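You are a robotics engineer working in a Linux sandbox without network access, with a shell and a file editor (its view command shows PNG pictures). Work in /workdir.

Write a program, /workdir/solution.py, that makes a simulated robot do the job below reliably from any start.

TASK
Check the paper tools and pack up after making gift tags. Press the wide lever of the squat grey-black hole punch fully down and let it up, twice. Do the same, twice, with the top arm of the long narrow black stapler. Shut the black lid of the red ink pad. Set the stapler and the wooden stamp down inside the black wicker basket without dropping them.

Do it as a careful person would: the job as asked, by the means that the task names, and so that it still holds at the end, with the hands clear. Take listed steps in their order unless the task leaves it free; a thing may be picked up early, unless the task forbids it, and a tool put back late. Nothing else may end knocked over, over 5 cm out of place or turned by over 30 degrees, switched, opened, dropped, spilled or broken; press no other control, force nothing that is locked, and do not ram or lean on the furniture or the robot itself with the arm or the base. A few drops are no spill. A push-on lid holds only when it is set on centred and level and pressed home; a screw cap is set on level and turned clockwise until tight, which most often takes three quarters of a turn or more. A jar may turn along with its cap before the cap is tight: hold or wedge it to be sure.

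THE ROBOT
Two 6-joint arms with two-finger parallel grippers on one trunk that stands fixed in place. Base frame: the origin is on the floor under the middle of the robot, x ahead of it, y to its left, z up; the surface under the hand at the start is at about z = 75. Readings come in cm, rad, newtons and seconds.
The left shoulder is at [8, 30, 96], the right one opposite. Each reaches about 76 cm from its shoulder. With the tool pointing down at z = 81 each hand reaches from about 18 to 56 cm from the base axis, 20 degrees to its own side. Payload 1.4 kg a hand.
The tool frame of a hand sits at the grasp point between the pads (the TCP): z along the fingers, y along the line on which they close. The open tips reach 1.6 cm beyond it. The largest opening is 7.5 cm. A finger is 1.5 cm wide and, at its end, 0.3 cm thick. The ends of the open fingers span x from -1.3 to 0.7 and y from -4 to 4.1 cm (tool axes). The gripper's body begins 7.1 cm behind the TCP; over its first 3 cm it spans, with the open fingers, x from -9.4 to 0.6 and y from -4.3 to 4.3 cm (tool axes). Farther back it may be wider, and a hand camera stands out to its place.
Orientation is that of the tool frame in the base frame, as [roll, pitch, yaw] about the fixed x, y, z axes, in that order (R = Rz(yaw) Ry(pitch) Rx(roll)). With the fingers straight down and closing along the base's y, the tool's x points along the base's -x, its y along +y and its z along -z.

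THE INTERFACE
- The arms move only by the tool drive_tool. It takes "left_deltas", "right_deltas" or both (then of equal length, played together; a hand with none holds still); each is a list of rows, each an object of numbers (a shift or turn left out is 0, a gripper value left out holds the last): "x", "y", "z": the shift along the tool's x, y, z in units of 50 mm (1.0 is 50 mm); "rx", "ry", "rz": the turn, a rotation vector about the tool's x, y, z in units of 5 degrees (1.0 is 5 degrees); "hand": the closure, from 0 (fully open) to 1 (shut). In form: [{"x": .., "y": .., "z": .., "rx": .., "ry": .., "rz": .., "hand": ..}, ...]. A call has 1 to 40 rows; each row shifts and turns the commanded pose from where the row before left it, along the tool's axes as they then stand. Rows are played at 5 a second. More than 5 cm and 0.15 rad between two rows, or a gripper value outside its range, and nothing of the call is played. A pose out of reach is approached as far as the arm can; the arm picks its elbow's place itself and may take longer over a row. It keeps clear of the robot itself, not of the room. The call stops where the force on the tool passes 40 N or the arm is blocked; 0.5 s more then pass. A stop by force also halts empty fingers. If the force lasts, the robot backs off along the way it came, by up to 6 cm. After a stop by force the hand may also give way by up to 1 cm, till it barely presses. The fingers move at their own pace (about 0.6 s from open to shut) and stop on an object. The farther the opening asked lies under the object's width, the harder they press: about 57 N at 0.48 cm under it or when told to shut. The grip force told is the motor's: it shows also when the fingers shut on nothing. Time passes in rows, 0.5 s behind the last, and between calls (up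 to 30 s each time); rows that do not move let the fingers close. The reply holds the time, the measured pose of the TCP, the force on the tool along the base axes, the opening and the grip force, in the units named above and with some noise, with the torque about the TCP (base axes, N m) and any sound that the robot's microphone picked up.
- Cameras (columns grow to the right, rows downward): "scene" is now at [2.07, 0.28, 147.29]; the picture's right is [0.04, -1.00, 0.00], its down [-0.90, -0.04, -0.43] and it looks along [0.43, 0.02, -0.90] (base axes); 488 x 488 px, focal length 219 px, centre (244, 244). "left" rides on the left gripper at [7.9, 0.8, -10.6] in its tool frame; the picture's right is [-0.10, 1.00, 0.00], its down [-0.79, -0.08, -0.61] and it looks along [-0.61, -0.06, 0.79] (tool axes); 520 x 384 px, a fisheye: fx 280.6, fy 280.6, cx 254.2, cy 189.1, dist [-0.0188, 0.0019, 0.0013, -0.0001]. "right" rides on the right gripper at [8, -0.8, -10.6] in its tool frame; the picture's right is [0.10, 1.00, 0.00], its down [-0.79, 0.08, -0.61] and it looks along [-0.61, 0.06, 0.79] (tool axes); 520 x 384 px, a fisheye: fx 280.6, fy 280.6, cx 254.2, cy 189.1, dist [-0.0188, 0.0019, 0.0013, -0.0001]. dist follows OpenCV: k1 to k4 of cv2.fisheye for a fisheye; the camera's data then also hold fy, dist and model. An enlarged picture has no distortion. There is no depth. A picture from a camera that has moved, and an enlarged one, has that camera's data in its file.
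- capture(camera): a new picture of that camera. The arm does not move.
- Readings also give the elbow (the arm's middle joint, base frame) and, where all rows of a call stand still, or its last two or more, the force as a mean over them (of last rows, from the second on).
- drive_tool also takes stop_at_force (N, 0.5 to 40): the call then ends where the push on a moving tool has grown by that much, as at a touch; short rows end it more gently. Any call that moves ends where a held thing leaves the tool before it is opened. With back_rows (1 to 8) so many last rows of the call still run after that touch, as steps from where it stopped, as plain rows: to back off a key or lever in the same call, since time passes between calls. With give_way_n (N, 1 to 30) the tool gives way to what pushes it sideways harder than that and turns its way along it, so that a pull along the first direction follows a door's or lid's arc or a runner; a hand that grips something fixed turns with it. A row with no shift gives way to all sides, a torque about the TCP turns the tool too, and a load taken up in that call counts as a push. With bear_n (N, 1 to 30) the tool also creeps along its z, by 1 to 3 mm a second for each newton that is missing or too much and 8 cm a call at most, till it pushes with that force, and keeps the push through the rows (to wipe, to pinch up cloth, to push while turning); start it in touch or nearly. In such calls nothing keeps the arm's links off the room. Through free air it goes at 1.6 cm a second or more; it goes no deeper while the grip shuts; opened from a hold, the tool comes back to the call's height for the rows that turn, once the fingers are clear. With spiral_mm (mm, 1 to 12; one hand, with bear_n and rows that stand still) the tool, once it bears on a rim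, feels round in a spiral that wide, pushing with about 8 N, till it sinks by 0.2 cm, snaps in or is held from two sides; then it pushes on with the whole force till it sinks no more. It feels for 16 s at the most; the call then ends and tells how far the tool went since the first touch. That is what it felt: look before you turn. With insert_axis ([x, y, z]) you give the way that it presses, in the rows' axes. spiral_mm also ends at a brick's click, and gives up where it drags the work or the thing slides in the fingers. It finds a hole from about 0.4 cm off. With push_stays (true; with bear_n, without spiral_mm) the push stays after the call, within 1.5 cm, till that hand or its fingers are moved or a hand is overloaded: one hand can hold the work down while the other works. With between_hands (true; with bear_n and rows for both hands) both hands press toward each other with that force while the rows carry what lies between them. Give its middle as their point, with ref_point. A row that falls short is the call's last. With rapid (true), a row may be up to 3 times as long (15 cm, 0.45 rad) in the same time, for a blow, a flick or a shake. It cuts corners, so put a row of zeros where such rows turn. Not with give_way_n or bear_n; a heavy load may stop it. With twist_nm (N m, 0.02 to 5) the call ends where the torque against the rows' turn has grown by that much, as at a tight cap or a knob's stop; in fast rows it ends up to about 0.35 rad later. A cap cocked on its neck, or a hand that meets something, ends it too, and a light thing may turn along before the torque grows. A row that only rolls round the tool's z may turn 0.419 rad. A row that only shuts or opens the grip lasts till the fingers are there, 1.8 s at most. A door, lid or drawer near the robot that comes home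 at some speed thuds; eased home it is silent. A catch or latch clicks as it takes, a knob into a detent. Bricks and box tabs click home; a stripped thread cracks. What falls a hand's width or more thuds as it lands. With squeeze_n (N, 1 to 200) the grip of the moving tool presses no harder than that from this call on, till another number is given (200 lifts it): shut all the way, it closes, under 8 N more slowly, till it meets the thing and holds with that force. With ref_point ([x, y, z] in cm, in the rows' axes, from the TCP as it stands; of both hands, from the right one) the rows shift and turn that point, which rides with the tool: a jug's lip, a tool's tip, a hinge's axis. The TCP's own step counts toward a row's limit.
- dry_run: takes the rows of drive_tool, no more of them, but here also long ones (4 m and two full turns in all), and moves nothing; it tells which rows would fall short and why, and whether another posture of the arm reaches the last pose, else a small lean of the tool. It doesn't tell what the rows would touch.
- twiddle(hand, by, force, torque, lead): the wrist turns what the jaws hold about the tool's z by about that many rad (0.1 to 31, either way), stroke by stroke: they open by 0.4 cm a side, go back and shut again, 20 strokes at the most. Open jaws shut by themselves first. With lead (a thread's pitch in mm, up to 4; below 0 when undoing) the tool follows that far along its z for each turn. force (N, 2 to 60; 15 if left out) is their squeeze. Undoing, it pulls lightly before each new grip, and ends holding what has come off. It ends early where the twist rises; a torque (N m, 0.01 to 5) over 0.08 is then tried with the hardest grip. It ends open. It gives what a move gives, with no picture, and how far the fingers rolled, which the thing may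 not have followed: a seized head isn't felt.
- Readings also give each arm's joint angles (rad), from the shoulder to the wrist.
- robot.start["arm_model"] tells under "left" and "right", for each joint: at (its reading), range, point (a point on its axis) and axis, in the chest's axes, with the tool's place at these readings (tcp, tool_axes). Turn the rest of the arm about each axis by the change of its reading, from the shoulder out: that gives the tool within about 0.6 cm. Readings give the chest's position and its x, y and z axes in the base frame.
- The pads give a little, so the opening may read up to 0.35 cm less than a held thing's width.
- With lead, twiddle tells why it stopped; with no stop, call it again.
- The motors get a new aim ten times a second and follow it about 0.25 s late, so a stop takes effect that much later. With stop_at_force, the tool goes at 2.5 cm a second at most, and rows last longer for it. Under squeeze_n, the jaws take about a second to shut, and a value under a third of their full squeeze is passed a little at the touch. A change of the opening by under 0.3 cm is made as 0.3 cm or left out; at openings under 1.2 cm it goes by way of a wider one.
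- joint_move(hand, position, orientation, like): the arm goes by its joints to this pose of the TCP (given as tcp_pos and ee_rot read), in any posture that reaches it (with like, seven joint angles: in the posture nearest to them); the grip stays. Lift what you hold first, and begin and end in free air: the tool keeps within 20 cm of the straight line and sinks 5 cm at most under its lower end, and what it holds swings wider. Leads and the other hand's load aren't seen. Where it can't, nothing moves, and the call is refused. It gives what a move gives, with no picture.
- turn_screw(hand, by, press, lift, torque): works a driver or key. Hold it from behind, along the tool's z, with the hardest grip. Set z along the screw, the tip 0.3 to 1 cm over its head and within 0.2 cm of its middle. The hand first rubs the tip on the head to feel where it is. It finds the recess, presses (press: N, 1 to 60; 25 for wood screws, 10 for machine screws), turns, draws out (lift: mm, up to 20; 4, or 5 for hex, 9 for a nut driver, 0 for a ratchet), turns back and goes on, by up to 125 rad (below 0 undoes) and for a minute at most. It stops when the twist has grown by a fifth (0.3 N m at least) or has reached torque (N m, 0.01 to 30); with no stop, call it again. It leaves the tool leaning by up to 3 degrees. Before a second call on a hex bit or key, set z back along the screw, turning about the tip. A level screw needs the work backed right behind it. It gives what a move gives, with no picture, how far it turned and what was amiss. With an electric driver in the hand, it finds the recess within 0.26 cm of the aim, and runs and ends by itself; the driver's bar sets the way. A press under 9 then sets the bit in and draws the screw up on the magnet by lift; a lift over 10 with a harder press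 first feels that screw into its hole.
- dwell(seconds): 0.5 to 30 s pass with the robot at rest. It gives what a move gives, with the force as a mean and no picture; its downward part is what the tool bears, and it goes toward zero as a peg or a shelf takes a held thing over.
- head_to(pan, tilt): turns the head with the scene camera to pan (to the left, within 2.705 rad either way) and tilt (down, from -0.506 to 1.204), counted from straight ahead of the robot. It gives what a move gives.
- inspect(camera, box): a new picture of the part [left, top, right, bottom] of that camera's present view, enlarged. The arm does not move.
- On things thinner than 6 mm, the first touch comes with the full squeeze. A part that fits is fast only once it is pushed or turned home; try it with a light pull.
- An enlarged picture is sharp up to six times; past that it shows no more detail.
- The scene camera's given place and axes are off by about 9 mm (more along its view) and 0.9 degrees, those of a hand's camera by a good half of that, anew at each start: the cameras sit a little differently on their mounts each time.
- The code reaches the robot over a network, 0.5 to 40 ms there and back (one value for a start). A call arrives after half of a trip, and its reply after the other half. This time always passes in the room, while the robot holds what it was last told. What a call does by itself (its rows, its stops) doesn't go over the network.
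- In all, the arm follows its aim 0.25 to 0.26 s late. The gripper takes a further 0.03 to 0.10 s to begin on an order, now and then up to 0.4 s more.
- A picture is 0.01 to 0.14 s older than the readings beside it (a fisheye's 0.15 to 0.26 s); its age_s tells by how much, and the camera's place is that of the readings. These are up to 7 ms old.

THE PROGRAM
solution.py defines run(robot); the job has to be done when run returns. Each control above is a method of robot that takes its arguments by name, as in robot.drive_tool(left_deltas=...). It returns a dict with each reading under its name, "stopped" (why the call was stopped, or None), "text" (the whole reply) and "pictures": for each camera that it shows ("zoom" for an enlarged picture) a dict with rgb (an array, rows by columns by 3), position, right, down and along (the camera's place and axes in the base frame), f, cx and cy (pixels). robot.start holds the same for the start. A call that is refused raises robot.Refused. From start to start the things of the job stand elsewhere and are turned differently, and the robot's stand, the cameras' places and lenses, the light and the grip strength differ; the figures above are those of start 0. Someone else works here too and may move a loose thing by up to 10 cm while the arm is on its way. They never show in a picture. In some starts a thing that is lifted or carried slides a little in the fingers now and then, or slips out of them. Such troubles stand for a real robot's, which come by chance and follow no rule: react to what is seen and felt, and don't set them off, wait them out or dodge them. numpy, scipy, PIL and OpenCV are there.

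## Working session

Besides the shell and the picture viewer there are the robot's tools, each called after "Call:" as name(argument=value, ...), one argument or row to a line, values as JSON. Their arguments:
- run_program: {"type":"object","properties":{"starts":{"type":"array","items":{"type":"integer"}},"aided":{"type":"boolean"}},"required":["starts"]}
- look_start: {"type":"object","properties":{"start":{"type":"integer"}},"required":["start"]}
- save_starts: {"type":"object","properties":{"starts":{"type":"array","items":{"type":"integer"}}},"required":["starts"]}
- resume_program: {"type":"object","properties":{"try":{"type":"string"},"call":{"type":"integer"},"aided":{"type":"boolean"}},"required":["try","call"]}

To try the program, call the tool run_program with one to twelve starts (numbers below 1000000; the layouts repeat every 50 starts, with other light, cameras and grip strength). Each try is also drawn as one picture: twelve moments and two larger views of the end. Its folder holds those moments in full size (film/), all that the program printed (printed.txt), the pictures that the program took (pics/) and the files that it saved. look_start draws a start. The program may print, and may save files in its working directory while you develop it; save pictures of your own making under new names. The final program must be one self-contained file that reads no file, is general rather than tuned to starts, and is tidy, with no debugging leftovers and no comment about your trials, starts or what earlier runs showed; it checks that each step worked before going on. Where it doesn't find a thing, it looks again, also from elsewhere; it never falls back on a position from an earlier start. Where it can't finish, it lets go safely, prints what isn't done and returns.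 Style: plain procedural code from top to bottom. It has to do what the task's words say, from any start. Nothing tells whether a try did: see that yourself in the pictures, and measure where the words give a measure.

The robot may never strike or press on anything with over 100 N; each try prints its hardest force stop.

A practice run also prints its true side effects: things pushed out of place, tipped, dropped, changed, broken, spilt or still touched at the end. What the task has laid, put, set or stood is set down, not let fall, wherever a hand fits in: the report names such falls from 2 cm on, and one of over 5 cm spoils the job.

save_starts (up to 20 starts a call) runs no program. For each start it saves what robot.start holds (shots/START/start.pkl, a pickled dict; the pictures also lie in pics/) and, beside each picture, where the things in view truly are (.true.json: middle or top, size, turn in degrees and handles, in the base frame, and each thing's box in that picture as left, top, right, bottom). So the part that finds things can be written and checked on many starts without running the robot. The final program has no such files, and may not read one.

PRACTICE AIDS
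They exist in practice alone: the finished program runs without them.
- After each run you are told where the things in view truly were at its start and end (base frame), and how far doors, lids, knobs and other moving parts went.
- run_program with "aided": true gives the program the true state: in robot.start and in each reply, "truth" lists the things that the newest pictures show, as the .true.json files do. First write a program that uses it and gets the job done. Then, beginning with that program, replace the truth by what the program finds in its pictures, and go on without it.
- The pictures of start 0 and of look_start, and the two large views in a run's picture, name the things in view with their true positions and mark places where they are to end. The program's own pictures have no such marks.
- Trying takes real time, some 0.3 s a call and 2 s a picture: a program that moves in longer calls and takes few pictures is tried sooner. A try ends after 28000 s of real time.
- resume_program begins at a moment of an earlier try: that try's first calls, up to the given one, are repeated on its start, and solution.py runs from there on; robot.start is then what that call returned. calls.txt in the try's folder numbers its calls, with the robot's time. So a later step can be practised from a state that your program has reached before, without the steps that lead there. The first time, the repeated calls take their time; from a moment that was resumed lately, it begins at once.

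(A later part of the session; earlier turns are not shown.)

```bash
cd /workdir; sed -n 1130,1490p solution.py
```

```text
    """Straight into the basket if that is easy, else first to a better place on the table."""
    thing = job["things"][name]
    best = plan_direct(job, thing, [hand])
    for grasp in plan_grasps(job, hand, thing)[:2]:
        if grasp["cost"] + 12 < best["cost"]:
            for placing in plan_onto_table(job, thing, grasp, 2):
                cost = grasp["cost"] + placing["cost"] + 6
                if cost < best["cost"]:
                    cost += plan_direct(job, placing["thing"], HANDS)["cost"]
                if cost < best["cost"]:
                    best = dict(grasp, cost=cost, placing=placing, to_basket=False)
    return best


# ---------------------------------------------------------------- getting about

HEAD_POSES = [(0.15, 0.95), (0.4, 0.9), (-0.2, 1.0)]


def travel(job, hand, goal):
    """Take the tool to a pose, round or over what is in the way. False if it was stopped."""
    return follow(job, hand, plan_route(job, hand, goal, all_but(job, None))[1])


def rise(job, hand, height):
    """Take the tool straight up, as nearly as the arm can."""
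    return follow(job, hand, zip(*raised(hand, *job["aim"][hand], np.linspace(0, height, 6)[1:])), pace=1.5)


def regain_aim(job, hand):
    """A stop leaves the command known only roughly; in free air it lies close to the tool."""
    if hand in job["were_stopped"]:
        job["aim"][hand] = pose_of(job, hand)


def back_off(job, hand):
    """Lift the tool clear of what it touches."""
    rise(job, hand, 4)
    regain_aim(job, hand)


def resting_pose(hand):
    """High up and to the side, out of the head's view of the table."""
    side = 1 if hand == "left" else -1
    return np.array([29.0, side * 49.0, TABLE + 26]), attitude(side * np.radians(40), np.radians(12), 0.0)


def withdraw(job):
    """Bring both hands to their resting poses."""
    for hand in HANDS:
        for _ in range(3):
            if np.linalg.norm(pose_of(job, hand)[0] - resting_pose(hand)[0]) < 5:
                break
            if not travel(job, hand, resting_pose(hand)):
                back_off(job, hand)
        regain_aim(job, hand)
    job["were_stopped"].clear()


def aim_head(job, pan, tilt):
    job["reading"] = job["robot"].head_to(pan=pan, tilt=tilt)
    job["head_picture"] = job["robot"].capture(camera="scene")["pictures"]["scene"]


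def get_ready(job):
    """Lift both hands clear of everything, swing them aside, and find the table."""
    for hand in HANDS:
        pos, rot = resting_pose(hand)
        rise(job, hand, max(pos[2] - job["aim"][hand][0][2], 0.1))
        follow(job, hand, zip(*swing(hand, job["aim"][hand], (pos, rot))))
        set_opening(job, hand, WIDE_OPEN)
        hand_view(job, hand)
    aim_head(job, *HEAD_POSES[0])
    map_table(job)


def search_from_above(job, hand, name):
    """Hold a hand out over the table and look for a thing with its camera."""
    spot = np.array([54.0, 14.0 if hand == "left" else -14.0, TABLE + 26])
    pos, rot = within_reach(hand, spot[None], attitude(bearing(hand, spot), np.radians(20), 0.0)[None])
    if crowding(job, hand, pos, rot, all_but(job, None), WIDE_OPEN)[0] < 10:
        set_opening(job, hand, WIDE_OPEN)
        if travel(job, hand, (pos[0], rot[0])):
            view = without(hand_view(job, hand), on_table(job))
            score, thing = best_match(job, view, ways_to_lie(name), lambda match: fit_from_hand(view, match, rot[0]))
            if score > 0.7:
                job["things"][name] = resting_at(thing, TABLE)
        withdraw(job)


def survey(job, *needed):
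    """Take the hands out of the way and look over the table. If a needed thing doesn't show, look again
    with the head turned other ways, and then with the empty hands. True if all of them were found."""
    withdraw(job)
    for head_pose in HEAD_POSES[1:] + HEAD_POSES[:1]:
        view = locate(job, [name for name in SHAPES if name not in job["packed"]])
        map_clutter(job, view)
        if all(name in job["things"] for name in needed):
            return True
        aim_head(job, *head_pose)
    for name in needed:
        for hand in HANDS:
            if name not in job["things"] and not len(job["load"][hand]):
                search_from_above(job, hand, name)
    map_clutter(job, view)
    return all(name in job["things"] for name in needed)


def approach(job, name, planner):
    """Plan the work on a thing, bring the better placed hand close, and plan again from what
    its camera sees. Gives the plan, or None if the thing isn't there or can't be reached."""
    plan = min((planner(job, hand, name) for hand in HANDS), key=lambda plan: plan["cost"])
    for looks_left in (2, 1, 0):
        if plan["cost"] >= OUT_OF_QUESTION:
            return None
        hand, expected = plan["hand"], job["things"][name]
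        look_pos, look_rot = plan_look(job, hand, expected, plan["rot"])
        set_opening(job, hand, WIDE_OPEN)
        seen = travel(job, hand, (look_pos, look_rot)) and sight_from_hand(job, hand, expected)
        if not seen:
            job["poor_looks"].append(look_pos)
            return None
        miss = np.linalg.norm(middle_of(seen) - middle_of(expected))
        if looks_left == 2 and look_rot[2, 2] < -0.9 and miss < (2 if job["head_misses"] else 4):
            align_head(job, expected, seen)
        job["things"][name] = seen
        plan = planner(job, hand, name)
        if plan["cost"] < OUT_OF_QUESTION and (
                not looks_left or miss < 1.5 and np.linalg.norm(turn_between(look_rot, plan["rot"])) < 0.45):
            return plan
    return None


# ---------------------------------------------------------------- the levers and the lid

def press_once(job, plan):
    """Press a lever, harder step by step, past its knock at the end stop or until it sinks no
    further, and let it up. True if it went right down."""
    hand, rot = plan["hand"], plan["rot"]
    top, bottom = plan["top"] - rot @ FINGERTIP, plan["bottom"] - rot @ FINGERTIP
    settle(job, hand, top + 1.5 * UP)
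    if last_look(job, hand, plan["thing"]) is None:
        return False
    lag = lag_of(job, hand) * [0.5, 0.5, 0]
    follow(job, hand, [(top + lag, rot)], pace=0.5)
    heights, knocked = [np.inf], False
    for force in (12, 19, 24, 28, 32, 36, 40, 44):
        ran = follow(job, hand, [pushing_aim(hand, bottom + lag, rot, force)], pace=0.5)
        heights.append(tip_height(job, hand) - plan["bottom"][2])
        at_end = knocked or not ran or force > 30 and heights[-2] - heights[-1] < 0.12
        knocked = knocked or told(job, "thud")
        missed = heights[-1] < -2.5
        if at_end or missed:
            break
    if ran:
        follow(job, hand, [(bottom + lag, rot)], pace=0.6)
    else:
        back_off(job, hand)
    follow(job, hand, [(top + lag + 2.5 * UP, rot)], pace=0.6)
    return knocked or at_end and not missed and min(heights) < -0.3


def work_lever(job, name):
    """Press a lever fully down and let it up, twice."""
    presses = 0
    for _ in range(5):
        plan = survey(job, name) and approach(job, name, plan_press)
        if plan:
            hand, rot = plan["hand"], plan["rot"]
            set_opening(job, hand, 0.0)
            if travel(job, hand, (plan["top"] - rot @ FINGERTIP + 2 * UP, rot)):
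                while presses < 2 and press_once(job, plan):
                    presses += 1
        if presses == 2:
            return True
    return False


def sweep_lid(job, plan):
    """Draw the lid down with the shut fingers and press it home. True if it clicked."""
    hand, (above, behind, *sweep) = plan["hand"], plan["sweep"]
    set_opening(job, hand, 0.0)
    if not travel(job, hand, above):
        return False
    settle(job, hand, above[0], 0.3)
    if last_look(job, hand, job["things"][PAD]) is None:
        return False
    follow(job, hand, [(behind[0] + 0.7 * lag_of(job, hand), behind[1])], pace=0.6)
    settle(job, hand, behind[0], 0.3)
    lag = 0.5 * lag_of(job, hand)
    ran = follow(job, hand, [(pos + lag, rot) for pos, rot in sweep], pace=0.6)
    clicked, (pos, rot) = told(job, "click"), sweep[-1]
    for force in (8, 16, 24):
        if ran and (force == 8 or not clicked):
            ran = follow(job, hand, [pushing_aim(hand, pos + lag, rot, force)], pace=0.5)
            clicked = clicked or told(job, "click")
    if ran:
        follow(job, hand, [(pos + lag, rot)], pace=0.6)
    back_off(job, hand)
    job["things"][PAD] = with_lid(job["things"][PAD], 0.0)
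    return clicked


def shut_lid(job, name):
    """Shut the pad. It has to look shut, and to have clicked or have been pressed once more."""
    sweeps, clicked = 0, False
    for _ in range(6):
        if survey(job, name):
            score, pad = inspected(job, job["things"][name], all_but(job, name))
            if score > 0.5:
                job["things"][name] = pad
            if job["things"][name]["lid"] < 0.2 and (clicked or sweeps > 1):
                return True
            plan = approach(job, name, plan_lid)
            if plan:
                clicked = sweep_lid(job, plan)
                sweeps += 1
    return False


# ---------------------------------------------------------------- packing

def holding(job, grasp):
    """Whether the shut fingers stand as far apart as the thing is wide."""
    return abs(opening_of(job, grasp["hand"]) - grasp["width"]) < 0.9


def let_go(job, hand):
    """Open the fingers a little and take them up and away."""
    set_opening(job, hand, min(opening_of(job, hand) + 2.4, WIDE_OPEN))
    job["load"][hand] = NO_LOAD
    pos, rot = job["aim"][hand]
    follow(job, hand, [(pos - 1.5 * rot[:, 2] + 2.5 * UP, rot)], pace=0.8)


def pick_up(job, name, plan):
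    """Grip the thing and lift it a little. False if it was no longer there or the fingers missed it."""
    hand, pos, rot = plan["hand"], plan["pos"], plan["rot"]
    set_opening(job, hand, plan["opening"])
    ready = pos - 3.5 * rot[:, 2] + 1.0 * UP
    if not travel(job, hand, (ready, rot)):
        return False
    settle(job, hand, ready)
    shift = last_look(job, hand, job["things"][name])
    if shift is None:
        return False
    if follow(job, hand, [(pos + shift + 0.6 * lag_of(job, hand), rot)], pace=0.7):
        settle(job, hand, pos + shift)
        drive(job, hand, [{"hand": 1.0}, STILL, STILL])
        if holding(job, plan):
            job["packed"].pop(name, None)
            job["load"][hand] = load_of(job["things"].pop(name), pos, rot)
            follow(job, hand, [(job["aim"][hand][0] + 4 * UP, rot)], pace=0.7)
            return True
    let_go(job, hand)
    return False


def lower(job, hand, pos):
    """Lower a held thing in small steps until the hand no longer follows. True if that is near pos."""
    settle(job, hand, pos + 3 * UP, 0.3)
    heights = []
    for step in (2.2,) + (0.8,) * 9:
        aim_pos, aim_rot = job["aim"][hand]
        ran = follow(job, hand, [(aim_pos - step * UP, aim_rot)], pace=0.4)
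        heights.append(pose_of(job, hand)[0][2])
        pushing = -lag_of(job, hand)[2]
        if not ran or pushing > 3 or len(heights) > 2 and heights[-3] - heights[-1] < 0.45:
            break
    follow(job, hand, [(job["aim"][hand][0] + 0.7 * max(pushing, 0) * UP, aim_rot)], pace=0.5)
    return np.linalg.norm(pose_of(job, hand)[0] - pos) < 4


def place_in_basket(job, thing, grasp):
    """Bring the thing over the basket, see that the basket is still there, and choose a place in it."""
    hand, placing = grasp["hand"], plan_into_basket(job, thing, grasp)
    if placing["cost"] < OUT_OF_QUESTION:
        over = raised(hand, placing["pos"], placing["rot"], np.array([BASKET_HEIGHT + 4]))
        if travel(job, hand, (over[0][0], over[1][0])):
            locate(job, [BASKET])
            if BASKET in job["things"] or survey(job, BASKET):
                return plan_into_basket(job, thing, grasp)
    return None


def set_down(job, thing, grasp, to_basket):
    """Set the held thing down in the basket or on the table. True if it stands there, still held."""
    hand = grasp["hand"]
    placing = place_in_basket(job, thing, grasp) if to_basket else plan_onto_table(job, thing, grasp, 2)[0]
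    if not (placing and placing["cost"] < OUT_OF_QUESTION and holding(job, grasp)
            and travel(job, hand, (placing["pos"] + 3 * UP, placing["rot"]))
            and lower(job, hand, placing["pos"]) and holding(job, grasp)):
        return False
    if to_basket:
        note_packed(job, placing["thing"])
    else:
        job["things"][thing["name"]] = placing["thing"]
    return True


def carry(job, name, plan):
    """Move the thing as planned, or failing that put it back. Afterwards the hand is empty.
    True if the thing was set down in the basket."""
    hand, thing = plan["hand"], job["things"][name]
    if not pick_up(job, name, plan):
        return False
    for to_basket in (plan["to_basket"], plan["to_basket"], False, False):
        if not holding(job, plan) or set_down(job, thing, plan, to_basket and BASKET in job["things"]):
            break
        back_off(job, hand)
    else:
        travel(job, hand, (plan["pos"] + 3 * UP, plan["rot"]))
        lower(job, hand, plan["pos"])
    let_go(job, hand)
    return name in job["packed"]


def is_packed(job, name):
    """Look for the thing in the basket. The wall may hide one that was set down there;
    it then counts as packed unless it shows on the table."""
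    withdraw(job)
    view = locate(job, [BASKET])
    seen = BASKET in job["things"] and find_in_basket(job, name)
    if seen:
        note_packed(job, seen)
    elif name in job["packed"] and discover(job, view, name, least=0.75):
        del job["packed"][name], job["things"][name]
    return name in job["packed"]


def pack(job, name):
    """Carry the thing, by way of the table if need be, until it has been set down in the basket."""
    for _ in range(7):
        plan = survey(job, name, BASKET) and approach(job, name, plan_carry)
        set_in = plan and carry(job, name, plan)
        left_on_table = name in job["things"] and name not in job["packed"]
        if not left_on_table and is_packed(job, name) and set_in:
            return True
    if name in job["packed"]:
        job["fell_in"].append(name)
    return name in job["packed"]


# ---------------------------------------------------------------- the job

def run(robot):
    job = {"robot": robot, "reading": robot.start, "things": {}, "packed": {}, "fell_in": [], "poor_looks": [],
           "load": {hand: NO_LOAD for hand in HANDS}, "mount": {hand: (0.2, np.zeros(3)) for hand in HANDS},
           "head_error": np.zeros(3), "head_misses": [], "were_stopped": set()}
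    job["aim"] = {hand: pose_of(job, hand) for hand in HANDS}
    steps = [("press the hole punch twice", work_lever, PUNCH), ("press the stapler twice", work_lever, STAPLER),
             ("shut the ink pad", shut_lid, PAD), ("set the stapler in the basket", pack, STAPLER),
             ("set the stamp in the basket", pack, STAMP)]
    get_ready(job)
    while steps and steps[0][1](job, steps[0][2]):
        steps.pop(0)
    withdraw(job)
    undone = [f"set the {name} down gently (it fell into the basket)" for name in job["fell_in"]]
    undone += [step[0] for step in steps]
    print("Not done: " + "; ".join(undone) if undone else "All done.")
```

Call:
run_program(
  starts=[30,31,32,33,34,35,36,37,38,39],
  aided=false,
)

```text
start 30: the program ran to its end; ended at 366 s after 181 calls; force stops 0; side effects: none; picture: runs/029_start30/film.png
truly, at the start (base frame, cm): hole punch lever middle [48.0, -15.0, 80.8], turned to -0.0 degrees (shut 0.0, open 16.0); stapler arm middle [43.8, 1.5, 79.1], turned to -0.0 degrees (shut 0.0, open 9.0); ink pad lid middle [66.9, -19.0, 79.4], turned to 100.0 degrees (shut 0.0, open 180.0); stapler middle [43.7, 1.5, 76.6], turned 16.0 degrees; boo basket middle [53.7, 29.7, 84.6], turned -69.0 degrees; boo stamp middle [68.1, -0.4, 78.6], turned -113.0 degrees; hole punch middle [47.0, -15.0, 76.9], turned 90.0 degrees; ink pad middle [62.0, -19.0, 75.7], turned -90.0 degrees; pouch of peanut butter cups middle [75.5, -37.5, 84.7], turned -112.0 degrees; wooden gift tag middle [50.0, 65.0, 75.2], turned -90.0 degrees; halloween tumbler middle [73.5, -56.5, 83.6], turned -80.0 degrees; tumbler lid middle [73.5, -56.5, 92.0], turned -80.0 degrees
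truly, at the end (base frame, cm): hole punch lever middle [48.0, -15.0, 80.8], turned to -0.0 degrees (shut 0.0, open 16.0); stapler arm middle [54.2, 26.1, 79.7], turned to -0.0 degrees (shut 0.0, open 9.0); ink pad lid middle [61.8, -19.0, 76.7], turned to -0.0 degrees (shut 0.0, open 180.0); stapler middle [54.1, 26.2, 77.2], turned -64.0 degrees; boo basket middle [54.0, 29.4, 84.6], turned -69.0 degrees; boo stamp middle [57.8, 41.2, 79.2], turned -55.0 degrees; wooden gift tag middle [50.0, 65.0, 75.2], turned -90.0 degrees; hole punch middle [47.0, -15.0, 76.9], turned 90.0 degrees
truly, parts that move: hole punch lever turns from 0 (shut) to 16 (open) degrees: -0 at the start, -0 to 16 on the way, -0 at the end; stapler arm turns from 0 (shut) to 9 (open) degrees: -0 at the start, -0 to 9 on the way, -0 at the end; ink pad lid turns from 0 (shut) to 180 (open) degrees: 100 at the start, -0 to 100 on the way, -0 at the end; bath bomb box flap turns from 0 (shut) to 150 (open) degrees: 0 at the start, 0 to 0 on the way, 0 at the end
All done.

start 31: the program ran to its end; ended at 357 s after 187 calls; force stops 0; side effects: none; picture: runs/029_start31/film.png
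truly, at the start (base frame, cm): hole punch lever middle [43.0, -20.0, 80.8], turned to -0.0 degrees (shut 0.0, open 16.0); stapler arm middle [40.4, 2.1, 79.1], turned to -0.0 degrees (shut 0.0, open 9.0); ink pad lid middle [61.9, -24.0, 79.4], turned to 100.0 degrees (shut 0.0, open 180.0); stapler middle [40.4, 2.0, 76.6], turned 80.0 degrees; boo basket middle [48.0, 30.1, 84.6], turned -89.0 degrees; boo stamp middle [59.8, -2.9, 78.6], turned -85.0 degrees; hole punch middle [42.0, -20.0, 76.9], turned 90.0 degrees; ink pad middle [57.0, -24.0, 75.7], turned -90.0 degrees; wooden gift tag middle [45.0, 60.0, 75.2], turned -90.0 degrees; pouch of peanut butter cups middle [70.5, -42.5, 84.7], turned -112.0 degrees; wooden gift tag middle [65.0, 60.0, 75.2], turned -90.0 degrees; tumbler lid middle [68.5, -61.5, 92.0], turned -80.0 degrees; halloween tumbler middle [68.5, -61.5, 83.6], turned -80.0 degrees
truly, at the end (base frame, cm): hole punch lever middle [43.0, -20.0, 80.8], turned to -0.0 degrees (shut 0.0, open 16.0); stapler arm middle [48.2, 25.2, 79.7], turned to -0.0 degrees (shut 0.0, open 9.0); ink pad lid middle [56.9, -24.0, 76.7], turned to -0.0 degrees (shut 0.0, open 180.0); stapler middle [48.1, 25.4, 77.2], turned -64.0 degrees; boo basket middle [48.7, 29.7, 84.6], turned -89.0 degrees; boo stamp middle [53.3, 35.4, 79.2], turned -43.0 degrees; wooden gift tag middle [45.0, 60.0, 75.2], turned -90.0 degrees; hole punch middle [42.0, -20.0, 76.9], turned 90.0 degrees; tumbler lid middle [68.5, -61.5, 92.0], turned -80.0 degrees
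truly, parts that move: hole punch lever turns from 0 (shut) to 16 (open) degrees: -0 at the start, -0 to 16 on the way, -0 at the end; stapler arm turns from 0 (shut) to 9 (open) degrees: -0 at the start, -0 to 9 on the way, -0 at the end; ink pad lid turns from 0 (shut) to 180 (open) degrees: 100 at the start, -0 to 100 on the way, -0 at the end; bath bomb box flap turns from 0 (shut) to 150 (open) degrees: 0 at the start, 0 to 0 on the way, 0 at the end
All done.

start 32: the program ran to its end; ended at 322 s after 163 calls; force stops 0; side effects: none; picture: runs/029_start32/film.png
truly, at the start (base frame, cm): hole punch lever middle [38.0, -20.0, 80.8], turned to -0.0 degrees (shut 0.0, open 16.0); stapler arm middle [38.0, -2.6, 79.1], turned to -0.0 degrees (shut 0.0, open 9.0); ink pad lid middle [56.9, -24.0, 79.4], turned to 100.0 degrees (shut 0.0, open 180.0); stapler middle [38.1, -2.5, 76.6], turned -151.0 degrees; boo basket middle [44.8, 28.2, 84.6], turned 90.0 degrees; boo stamp middle [59.3, -6.7, 78.6], turned 155.0 degrees; hole punch middle [37.0, -20.0, 76.9], turned 90.0 degrees; ink pad middle [52.0, -24.0, 75.7], turned -90.0 degrees; pouch of peanut butter cups middle [65.5, -42.5, 84.7], turned -112.0 degrees; wooden gift tag middle [40.0, 60.0, 75.2], turned -90.0 degrees; wooden gift tag middle [60.0, 60.0, 75.2], turned -90.0 degrees; tumbler lid middle [63.5, -61.5, 92.0], turned -80.0 degrees; halloween tumbler middle [63.5, -61.5, 83.6], turned -80.0 degrees; bath bomb box flap middle [77.3, -17.2, 80.3], turned to 0.0 degrees (shut 0.0, open 150.0); black bath bomb box middle [74.8, -4.8, 80.4], turned -79.0 degrees; straw middle [55.8, -70.0, 75.4], turned -87.0 degrees
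truly, at the end (base frame, cm): hole punch lever middle [38.0, -20.0, 80.8], turned to -0.0 degrees (shut 0.0, open 16.0); stapler arm middle [42.0, 31.9, 79.7], turned to -0.0 degrees (shut 0.0, open 9.0); ink pad lid middle [51.9, -24.0, 76.7], turned to -0.0 degrees (shut 0.0, open 180.0); stapler middle [42.0, 32.0, 77.2], turned -91.0 degrees; boo basket middle [44.8, 28.2, 84.6], turned 90.0 degrees; boo stamp middle [47.8, 17.9, 79.2], turned 112.0 degrees; wooden gift tag middle [40.0, 60.0, 75.2], turned -90.0 degrees; tumbler lid middle [63.5, -61.5, 92.0], turned -80.0 degrees; hole punch middle [37.0, -20.0, 76.9], turned 90.0 degrees; halloween tumbler middle [63.5, -61.5, 83.6], turned -80.0 degrees; wooden gift tag middle [60.0, 60.0, 75.2], turned -90.0 degrees; pouch of peanut butter cups middle [65.5, -42.5, 84.7], turned -112.0 degrees; straw middle [55.8, -70.0, 75.4], turned -87.0 degrees; ink pad middle [51.9, -24.0, 75.7], turned -90.0 degrees
truly, parts that move: hole punch lever turns from 0 (shut) to 16 (open) degrees: -0 at the start, -0 to 16 on the way, -0 at the end; stapler arm turns from 0 (shut) to 9 (open) degrees: -0 at the start, -0 to 9 on the way, -0 at the end; ink pad lid turns from 0 (shut) to 180 (open) degrees: 100 at the start, -0 to 100 on the way, -0 at the end; bath bomb box flap turns from 0 (shut) to 150 (open) degrees: 0 at the start, 0 to 0 on the way, 0 at the end
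All done.

start 33: the program ran to its end; ended at 322 s after 158 calls; force stops 0; side effects: none; picture: runs/029_start33/film.png
truly, at the start (base frame, cm): hole punch lever middle [43.0, -20.0, 80.8], turned to -0.0 degrees (shut 0.0, open 16.0); stapler arm middle [41.4, -0.7, 79.1], turned to -0.0 degrees (shut 0.0, open 9.0); ink pad lid middle [61.9, -24.0, 79.4], turned to 100.0 degrees (shut 0.0, open 180.0); stapler middle [41.5, -0.8, 76.6], turned 146.0 degrees; boo basket middle [48.4, 26.4, 84.6], turned -86.0 degrees; boo stamp middle [63.5, -1.7, 78.6], turned 161.0 degrees; hole punch middle [42.0, -20.0, 76.9], turned 90.0 degrees; ink pad middle [57.0, -24.0, 75.7], turned -90.0 degrees; wooden gift tag middle [45.0, 60.0, 75.2], turned -90.0 degrees; pouch of peanut butter cups middle [70.5, -42.5, 84.7], turned -112.0 degrees; wooden gift tag middle [65.0, 60.0, 75.2], turned -90.0 degrees; tumbler lid middle [68.5, -61.5, 92.0], turned -80.0 degrees; halloween tumbler middle [68.5, -61.5, 83.6], turned -80.0 degrees
truly, at the end (base frame, cm): hole punch lever middle [43.0, -20.0, 80.8], turned to -0.0 degrees (shut 0.0, open 16.0); stapler arm middle [46.2, 21.7, 79.7], turned to -0.0 degrees (shut 0.0, open 9.0); ink pad lid middle [56.9, -24.0, 76.7], turned to -0.0 degrees (shut 0.0, open 180.0); stapler middle [46.2, 21.6, 77.2], turned 86.0 degrees; boo basket middle [48.4, 26.4, 84.6], turned -86.0 degrees; boo stamp middle [50.8, 36.7, 79.2], turned -111.0 degrees; wooden gift tag middle [45.0, 60.0, 75.2], turned -90.0 degrees; hole punch middle [42.0, -20.0, 76.9], turned 90.0 degrees; tumbler lid middle [68.5, -61.5, 92.0], turned -80.0 degrees
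truly, parts that move: hole punch lever turns from 0 (shut) to 16 (open) degrees: -0 at the start, -0 to 16 on the way, -0 at the end; stapler arm turns from 0 (shut) to 9 (open) degrees: -0 at the start, -0 to 9 on the way, -0 at the end; ink pad lid turns from 0 (shut) to 180 (open) degrees: 100 at the start, -0 to 100 on the way, -0 at the end; bath bomb box flap turns from 0 (shut) to 150 (open) degrees: 0 at the start, 0 to 0 on the way, 0 at the end
All done.

start 34: the program ran to its end; ended at 334 s after 171 calls; force stops 0; side effects: none; picture: runs/029_start34/film.png
truly, at the start (base frame, cm): hole punch lever middle [48.0, -10.0, 80.8], turned to -0.0 degrees (shut 0.0, open 16.0); stapler arm middle [51.2, 4.1, 79.1], turned to -0.0 degrees (shut 0.0, open 9.0); ink pad lid middle [66.9, -14.0, 79.4], turned to 100.0 degrees (shut 0.0, open 180.0); stapler middle [51.3, 4.1, 76.6], turned 168.0 degrees; boo basket middle [56.3, 39.1, 84.6], turned -1.0 degrees; boo stamp middle [67.4, 17.4, 78.6], turned 110.0 degrees; hole punch middle [47.0, -10.0, 76.9], turned 90.0 degrees; ink pad middle [62.0, -14.0, 75.7], turned -90.0 degrees; pouch of peanut butter cups middle [75.5, -32.5, 84.7], turned -112.0 degrees; tumbler lid middle [73.5, -51.5, 92.0], turned -80.0 degrees; halloween tumbler middle [73.5, -51.5, 83.6], turned -80.0 degrees; straw middle [65.8, -60.0, 75.4], turned -87.0 degrees
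truly, at the end (base frame, cm): hole punch lever middle [48.0, -10.0, 80.8], turned to -0.0 degrees (shut 0.0, open 16.0); stapler arm middle [61.0, 40.7, 79.7], turned to -0.0 degrees (shut 0.0, open 9.0); ink pad lid middle [61.9, -14.0, 76.7], turned to -0.0 degrees (shut 0.0, open 180.0); stapler middle [61.2, 40.7, 77.2], turned -163.0 degrees; boo basket middle [56.4, 39.1, 84.6], turned -1.0 degrees; boo stamp middle [68.4, 34.4, 79.2], turned 110.0 degrees; wooden gift tag middle [50.0, 70.0, 75.2], turned -90.0 degrees
truly, parts that move: hole punch lever turns from 0 (shut) to 16 (open) degrees: -0 at the start, -0 to 16 on the way, -0 at the end; stapler arm turns from 0 (shut) to 9 (open) degrees: -0 at the start, -0 to 9 on the way, -0 at the end; ink pad lid turns from 0 (shut) to 180 (open) degrees: 100 at the start, -0 to 100 on the way, -0 at the end; bath bomb box flap turns from 0 (shut) to 150 (open) degrees: 0 at the start, 0 to 0 on the way, 0 at the end
All done.

start 35: the program ran to its end; ended at 330 s after 164 calls; force stops 0; side effects: none; picture: runs/029_start35/film.png
truly, at the start (base frame, cm): hole punch lever middle [48.0, -15.0, 80.8], turned to -0.0 degrees (shut 0.0, open 16.0); stapler arm middle [42.6, 0.7, 79.1], turned to -0.0 degrees (shut 0.0, open 9.0); ink pad lid middle [66.9, -19.0, 79.4], turned to 100.0 degrees (shut 0.0, open 180.0); stapler middle [42.7, 0.8, 76.6], turned -112.0 degrees; boo basket middle [60.0, 25.0, 84.6], turned 0.0 degrees; boo stamp middle [66.6, 6.4, 78.6], turned 61.0 degrees; hole punch middle [47.0, -15.0, 76.9], turned 90.0 degrees; ink pad middle [62.0, -19.0, 75.7], turned -90.0 degrees; pouch of peanut butter cups middle [75.5, -37.5, 84.7], turned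 -112.0 degrees; wooden gift tag middle [50.0, 65.0, 75.2], turned -90.0 degrees; tumbler lid middle [73.5, -56.5, 92.0], turned -80.0 degrees; halloween tumbler middle [73.5, -56.5, 83.6], turned -80.0 degrees
truly, at the end (base frame, cm): hole punch lever middle [48.0, -15.0, 80.8], turned to -0.0 degrees (shut 0.0, open 16.0); stapler arm middle [55.7, 24.7, 79.7], turned to -0.0 degrees (shut 0.0, open 9.0); ink pad lid middle [61.9, -19.0, 76.7], turned to -0.0 degrees (shut 0.0, open 180.0); stapler middle [55.9, 24.8, 77.2], turned -142.0 degrees; boo basket middle [60.0, 25.0, 84.6], turned 0.0 degrees; boo stamp middle [66.8, 24.4, 79.2], turned 31.0 degrees; wooden gift tag middle [50.0, 65.0, 75.2], turned -90.0 degrees
truly, parts that move: hole punch lever turns from 0 (shut) to 16 (open) degrees: -0 at the start, -0 to 16 on the way, -0 at the end; stapler arm turns from 0 (shut) to 9 (open) degrees: -0 at the start, -0 to 9 on the way, -0 at the end; ink pad lid turns from 0 (shut) to 180 (open) degrees: 100 at the start, -0 to 100 on the way, -0 at the end; bath bomb box flap turns from 0 (shut) to 150 (open) degrees: 0 at the start, 0 to 0 on the way, 0 at the end
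All done.

start 36: the program ran to its end; ended at 382 s after 184 calls; force stops 0; side effects: none; picture: runs/029_start36/film.png
truly, at the start (base frame, cm): hole punch lever middle [38.0, -10.0, 80.8], turned to -0.0 degrees (shut 0.0, open 16.0); stapler arm middle [39.4, 9.4, 79.1], turned to -0.0 degrees (shut 0.0, open 9.0); ink pad lid middle [56.9, -14.0, 79.4], turned to 100.0 degrees (shut 0.0, open 180.0); stapler middle [39.5, 9.5, 76.6], turned -147.0 degrees; boo basket middle [47.7, 40.0, 84.6], turned -5.0 degrees; boo stamp middle [55.6, -4.5, 78.6], turned 28.0 degrees; hole punch middle [37.0, -10.0, 76.9], turned 90.0 degrees; ink pad middle [52.0, -14.0, 75.7], turned -90.0 degrees; pouch of peanut butter cups middle [65.5, -32.5, 84.7], turned -112.0 degrees; tumbler lid middle [63.5, -51.5, 92.0], turned -80.0 degrees; halloween tumbler middle [63.5, -51.5, 83.6], turned -80.0 degrees; straw middle [55.8, -60.0, 75.4], turned -87.0 degrees; wooden gift tag middle [40.0, 70.0, 75.2], turned -90.0 degrees; pouch of crispy chocolates middle [80.0, -41.5, 84.5], turned -102.0 degrees; black bath bomb box middle [74.8, 5.2, 80.4], turned -79.0 degrees
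truly, at the end (base frame, cm): hole punch lever middle [38.0, -10.0, 80.8], turned to -0.0 degrees (shut 0.0, open 16.0); stapler arm middle [51.1, 40.6, 79.7], turned to -0.0 degrees (shut 0.0, open 9.0); ink pad lid middle [51.9, -14.0, 76.7], turned to -0.0 degrees (shut 0.0, open 180.0); stapler middle [51.3, 40.6, 77.2], turned -162.0 degrees; boo basket middle [47.7, 40.0, 84.6], turned -5.0 degrees; boo stamp middle [42.0, 45.8, 79.2], turned 29.0 degrees; wooden gift tag middle [40.0, 70.0, 75.2], turned -90.0 degrees; tumbler lid middle [63.5, -51.5, 92.0], turned -80.0 degrees; straw middle [55.8, -60.0, 75.4], turned -87.0 degrees; halloween tumbler middle [63.5, -51.5, 83.6], turned -80.0 degrees; pouch of peanut butter cups middle [65.5, -32.5, 84.7], turned -112.0 degrees; wooden gift tag middle [60.0, 70.0, 75.2], turned -90.0 degrees
truly, parts that move: hole punch lever turns from 0 (shut) to 16 (open) degrees: -0 at the start, -0 to 16 on the way, -0 at the end; stapler arm turns from 0 (shut) to 9 (open) degrees: -0 at the start, -0 to 9 on the way, -0 at the end; ink pad lid turns from 0 (shut) to 180 (open) degrees: 100 at the start, -0 to 100 on the way, -0 at the end; bath bomb box flap turns from 0 (shut) to 150 (open) degrees: 0 at the start, 0 to 0 on the way, 0 at the end
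All done.

start 37: the program ran to its end; ended at 448 s after 211 calls; force stops 0; side effects: none; picture: runs/029_start37/film.png
truly, at the start (base frame, cm): hole punch lever middle [43.0, -20.0, 80.8], turned to -0.0 degrees (shut 0.0, open 16.0); stapler arm middle [39.0, -5.5, 79.1], turned to -0.0 degrees (shut 0.0, open 9.0); ink pad lid middle [61.9, -24.0, 79.4], turned to 100.0 degrees (shut 0.0, open 180.0); stapler middle [39.1, -5.4, 76.6], turned -143.0 degrees; boo basket middle [55.0, 20.0, 84.6], turned 0.0 degrees; boo stamp middle [64.1, 1.2, 78.6], turned -130.0 degrees; hole punch middle [42.0, -20.0, 76.9], turned 90.0 degrees; ink pad middle [57.0, -24.0, 75.7], turned -90.0 degrees; wooden gift tag middle [45.0, 60.0, 75.2], turned -90.0 degrees; pouch of peanut butter cups middle [70.5, -42.5, 84.7], turned -112.0 degrees; wooden gift tag middle [65.0, 60.0, 75.2], turned -90.0 degrees; tumbler lid middle [68.5, -61.5, 92.0], turned -80.0 degrees; halloween tumbler middle [68.5, -61.5, 83.6], turned -80.0 degrees
truly, at the end (base frame, cm): hole punch lever middle [43.0, -20.0, 80.8], turned to -0.0 degrees (shut 0.0, open 16.0); stapler arm middle [60.0, 21.5, 79.7], turned to -0.0 degrees (shut 0.0, open 9.0); ink pad lid middle [56.9, -24.0, 76.7], turned to -0.0 degrees (shut 0.0, open 180.0); stapler middle [60.1, 21.5, 77.2], turned 178.0 degrees; boo basket middle [55.5, 19.9, 84.6], turned 0.0 degrees; boo stamp middle [47.7, 15.9, 79.2], turned 25.0 degrees; wooden gift tag middle [45.0, 60.0, 75.2], turned -90.0 degrees; hole punch middle [42.0, -20.0, 76.9], turned 90.0 degrees; tumbler lid middle [68.5, -61.5, 92.0], turned -80.0 degrees; halloween tumbler middle [68.5, -61.5, 83.6], turned -80.0 degrees
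truly, parts that move: hole punch lever turns from 0 (shut) to 16 (open) degrees: -0 at the start, -0 to 16 on the way, -0 at the end; stapler arm turns from 0 (shut) to 9 (open) degrees: -0 at the start, -0 to 9 on the way, -0 at the end; ink pad lid turns from 0 (shut) to 180 (open) degrees: 100 at the start, -0 to 100 on the way, -0 at the end; bath bomb box flap turns from 0 (shut) to 150 (open) degrees: 0 at the start, 0 to 0 on the way, 0 at the end
All done.

start 38: the program ran to its end; ended at 343 s after 176 calls; force stops 0; side effects: none; picture: runs/029_start38/film.png
truly, at the start (base frame, cm): hole punch lever middle [43.0, -15.0, 80.8], turned to -0.0 degrees (shut 0.0, open 16.0); stapler arm middle [47.3, 1.5, 79.1], turned to -0.0 degrees (shut 0.0, open 9.0); ink pad lid middle [61.9, -19.0, 79.4], turned to 100.0 degrees (shut 0.0, open 180.0); stapler middle [47.4, 1.6, 76.6], turned -111.0 degrees; boo basket middle [50.8, 32.1, 84.6], turned 91.0 degrees; boo stamp middle [61.9, -4.5, 78.6], turned 174.0 degrees; hole punch middle [42.0, -15.0, 76.9], turned 90.0 degrees; ink pad middle [57.0, -19.0, 75.7], turned -90.0 degrees; pouch of peanut butter cups middle [70.5, -37.5, 84.7], turned -112.0 degrees; wooden gift tag middle [45.0, 65.0, 75.2], turned -90.0 degrees; tumbler lid middle [68.5, -56.5, 92.0], turned -80.0 degrees; halloween tumbler middle [68.5, -56.5, 83.6], turned -80.0 degrees; straw middle [60.8, -65.0, 75.4], turned -87.0 degrees
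truly, at the end (base frame, cm): hole punch lever middle [43.0, -15.0, 80.8], turned to -0.0 degrees (shut 0.0, open 16.0); stapler arm middle [50.8, 36.0, 79.7], turned to -0.0 degrees (shut 0.0, open 9.0); ink pad lid middle [56.7, -19.1, 76.7], turned to -0.0 degrees (shut 0.0, open 180.0); stapler middle [50.9, 36.2, 77.2], turned -126.0 degrees; boo basket middle [50.8, 32.1, 84.6], turned 91.0 degrees; boo stamp middle [56.5, 28.0, 79.2], turned 159.0 degrees; wooden gift tag middle [45.0, 65.0, 75.2], turned -90.0 degrees; tumbler lid middle [68.5, -56.5, 92.0], turned -80.0 degrees; hole punch middle [42.0, -15.0, 76.9], turned 90.0 degrees; halloween tumbler middle [68.5, -56.5, 83.6], turned -80.0 degrees; straw middle [60.8, -65.0, 75.4], turned -87.0 degrees
truly, parts that move: hole punch lever turns from 0 (shut) to 16 (open) degrees: -0 at the start, -0 to 16 on the way, -0 at the end; stapler arm turns from 0 (shut) to 9 (open) degrees: -0 at the start, -0 to 9 on the way, -0 at the end; ink pad lid turns from 0 (shut) to 180 (open) degrees: 100 at the start, -0 to 100 on the way, -0 at the end; bath bomb box flap turns from 0 (shut) to 150 (open) degrees: 0 at the start, 0 to 0 on the way, 0 at the end
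All done.

start 39: the program ran to its end; ended at 444 s after 159 calls; force stops 0; side effects: none; picture: runs/029_start39/film.png
truly, at the start (base frame, cm): hole punch lever middle [48.0, -15.0, 80.8], turned to -0.0 degrees (shut 0.0, open 16.0); stapler arm middle [49.0, -4.2, 79.1], turned to -0.0 degrees (shut 0.0, open 9.0); ink pad lid middle [66.9, -19.0, 79.4], turned to 100.0 degrees (shut 0.0, open 180.0); stapler middle [49.1, -4.2, 76.6], turned 173.0 degrees; boo basket middle [50.4, 27.7, 84.6], turned -80.0 degrees; boo stamp middle [66.9, -6.8, 78.6], turned 104.0 degrees; hole punch middle [47.0, -15.0, 76.9], turned 90.0 degrees; ink pad middle [62.0, -19.0, 75.7], turned -90.0 degrees; pouch of peanut butter cups middle [75.5, -37.5, 84.7], turned -112.0 degrees; wooden gift tag middle [50.0, 65.0, 75.2], turned -90.0 degrees; tumbler lid middle [73.5, -56.5, 92.0], turned -80.0 degrees; halloween tumbler middle [73.5, -56.5, 83.6], turned -80.0 degrees
truly, at the end (base frame, cm): hole punch lever middle [48.0, -15.0, 80.8], turned to -0.0 degrees (shut 0.0, open 16.0); stapler arm middle [49.0, -4.2, 79.1], turned to -0.0 degrees (shut 0.0, open 9.0); ink pad lid middle [61.8, -19.1, 76.7], turned to -0.0 degrees (shut 0.0, open 180.0); stapler middle [49.1, -4.2, 76.6], turned 173.0 degrees; boo basket middle [50.4, 27.7, 84.6], turned -80.0 degrees; boo stamp middle [66.9, -6.8, 78.6], turned 104.0 degrees; wooden gift tag middle [50.0, 65.0, 75.2], turned -90.0 degrees; hole punch middle [47.0, -15.0, 76.9], turned 90.0 degrees
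truly, parts that move: hole punch lever turns from 0 (shut) to 16 (open) degrees: -0 at the start, -0 to 16 on the way, -0 at the end; stapler arm turns from 0 (shut) to 9 (open) degrees: -0 at the start, -0 to 9 on the way, -0 at the end; ink pad lid turns from 0 (shut) to 180 (open) degrees: 100 at the start, -0 to 100 on the way, -0 at the end; bath bomb box flap turns from 0 (shut) to 150 (open) degrees: 0 at the start, 0 to 0 on the way, 0 at the end
Not done: set the stapler in the basket; set the stamp in the basket
```

```bash
cd /workdir; cp solution.py dev/solution_029.py; ls runs/029_start39 runs/029_start39/pics | head -120; cat runs/029_start39/calls.txt | cut -c1-150 | sed -n 1,170p
```

```text
runs/029_start39:
calls.txt
film
film.png
pics
printed.txt
solution.py

runs/029_start39/pics:
000_left.json
000_left.png
000_right.json
000_right.png
000_scene.json
000_scene.png
006_left.json
006_left.png
012_right.json
012_right.png
014_scene.json
014_scene.png
015_zoom.json
015_zoom.png
016_zoom.json
016_zoom.png
017_zoom.json
017_zoom.png
018_zoom.json
018_zoom.png
019_zoom.json
019_zoom.png
020_zoom.json
020_zoom.png
026_right.json
026_right.png
030_right.json
030_right.png
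038_right.json
038_right.png
053_right.json
053_right.png
065_zoom.json
065_zoom.png
070_right.json
070_right.png
075_right.json
075_right.png
090_right.json
090_right.png
102_zoom.json
102_zoom.png
103_zoom.json
103_zoom.png
108_right.json
108_right.png
115_right.json
115_right.png
126_zoom.json
126_zoom.png
127_zoom.json
127_zoom.png
128_zoom.json
128_zoom.png
135_left.json
135_left.png
139_zoom.json
139_zoom.png
145_left.json
145_left.png
149_zoom.json
149_zoom.png
155_left.json
155_left.png
159_zoom.json
159_zoom.png
165_left.json
165_left.png
168_zoom.json
168_zoom.png
174_left.json
174_left.png
178_zoom.json
178_zoom.png
184_left.json
184_left.png
187_zoom.json
187_zoom.png
193_left.json
193_left.png
1 2.8 s drive_tool
2 6.3 s drive_tool
3 7.2 s drive_tool
4 7.9 s drive_tool
5 7.9 s capture
6 10.8 s drive_tool
7 14.3 s drive_tool
8 15.2 s drive_tool
9 15.9 s drive_tool
10 16.0 s capture
11 17.2 s head_to
12 17.2 s capture
13 17.3 s inspect
14 17.8 s inspect
15 18.3 s inspect
16 20.0 s inspect
17 21.1 s inspect
18 22.2 s inspect
19 24.1 s drive_tool
20 29.9 s drive_tool
21 30.6 s drive_tool
22 30.6 s capture
23 32.2 s drive_tool
24 33.4 s drive_tool
25 34.1 s drive_tool
26 34.1 s capture
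27 36.4 s drive_tool
28 39.0 s drive_tool
29 40.1 s drive_tool
30 41.0 s drive_tool
31 41.7 s drive_tool
32 41.7 s capture
33 43.2 s drive_tool
34 46.3 s drive_tool
35 48.3 s drive_tool
36 49.8 s drive_tool
37 51.1 s drive_tool
38 55.2 s drive_tool
39 57.6 s drive_tool
40 58.5 s drive_tool
41 59.6 s drive_tool
42 60.8 s drive_tool
43 61.5 s drive_tool
44 61.5 s capture
45 63.1 s drive_tool
46 66.3 s drive_tool
47 68.2 s drive_tool
48 69.7 s drive_tool
49 71.0 s drive_tool
50 75.2 s drive_tool
51 77.5 s drive_tool
52 84.5 s drive_tool
53 84.5 s inspect
54 86.8 s drive_tool
55 94.2 s drive_tool
56 94.9 s drive_tool
57 94.9 s capture
58 96.8 s drive_tool
59 99.8 s drive_tool
60 100.5 s drive_tool
61 100.6 s capture
62 102.4 s drive_tool
63 106.3 s drive_tool
64 108.6 s drive_tool
65 110.6 s drive_tool
66 112.3 s drive_tool
67 118.0 s drive_tool
68 120.1 s drive_tool
69 121.1 s drive_tool
70 122.0 s drive_tool
71 122.9 s drive_tool
72 123.6 s drive_tool
73 123.7 s capture
74 125.3 s drive_tool
75 129.2 s drive_tool
76 131.5 s drive_tool
77 133.4 s drive_tool
78 135.2 s drive_tool
79 140.9 s drive_tool
80 143.0 s drive_tool
81 151.4 s drive_tool
82 151.4 s inspect
83 152.1 s inspect
84 156.2 s drive_tool
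85 163.4 s drive_tool
86 164.1 s drive_tool
87 164.1 s capture
88 167.2 s drive_tool
89 170.8 s drive_tool
90 171.9 s drive_tool
91 172.8 s drive_tool
92 173.5 s drive_tool
93 173.5 s capture
94 176.0 s drive_tool
95 176.9 s drive_tool
96 183.6 s drive_tool
97 186.3 s drive_tool
98 188.9 s drive_tool
99 192.9 s drive_tool
100 194.6 s drive_tool
101 202.0 s drive_tool
102 202.0 s inspect
103 202.7 s inspect
104 203.5 s inspect
105 213.4 s drive_tool
106 222.1 s drive_tool
107 225.0 s drive_tool
108 225.7 s drive_tool
109 225.7 s capture
110 235.3 s drive_tool
111 238.3 s drive_tool
112 238.3 s inspect
113 247.7 s drive_tool
114 256.3 s drive_tool
115 259.2 s drive_tool
116 260.0 s drive_tool
117 260.0 s capture
118 269.6 s drive_tool
119 272.6 s drive_tool
120 272.6 s inspect
121 282.2 s drive_tool
122 291.0 s drive_tool
123 294.0 s drive_tool
124 294.7 s drive_tool
125 294.7 s capture
126 304.1 s drive_tool
127 307.1 s drive_tool
128 307.1 s inspect
129 316.9 s drive_tool
130 325.5 s drive_tool
131 328.5 s drive_tool
132 329.2 s drive_tool
133 329.2 s capture
134 338.7 s drive_tool
135 341.6 s drive_tool
136 341.6 s inspect
137 351.1 s drive_tool
138 359.7 s drive_tool
139 362.6 s drive_tool
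140 363.3 s drive_tool
141 363.4 s capture
142 372.8 s drive_tool
143 375.8 s drive_tool
144 375.8 s inspect
145 385.4 s drive_tool
146 393.9 s drive_tool
147 396.9 s drive_tool
148 397.6 s drive_tool
149 397.6 s capture
150 407.1 s drive_tool
151 410.0 s drive_tool
152 410.1 s inspect
153 419.9 s drive_tool
154 428.4 s drive_tool
155 431.4 s drive_tool
156 432.1 s drive_tool
157 432.1 s capture
158 441.5 s drive_tool
159 444.5 s drive_tool
```

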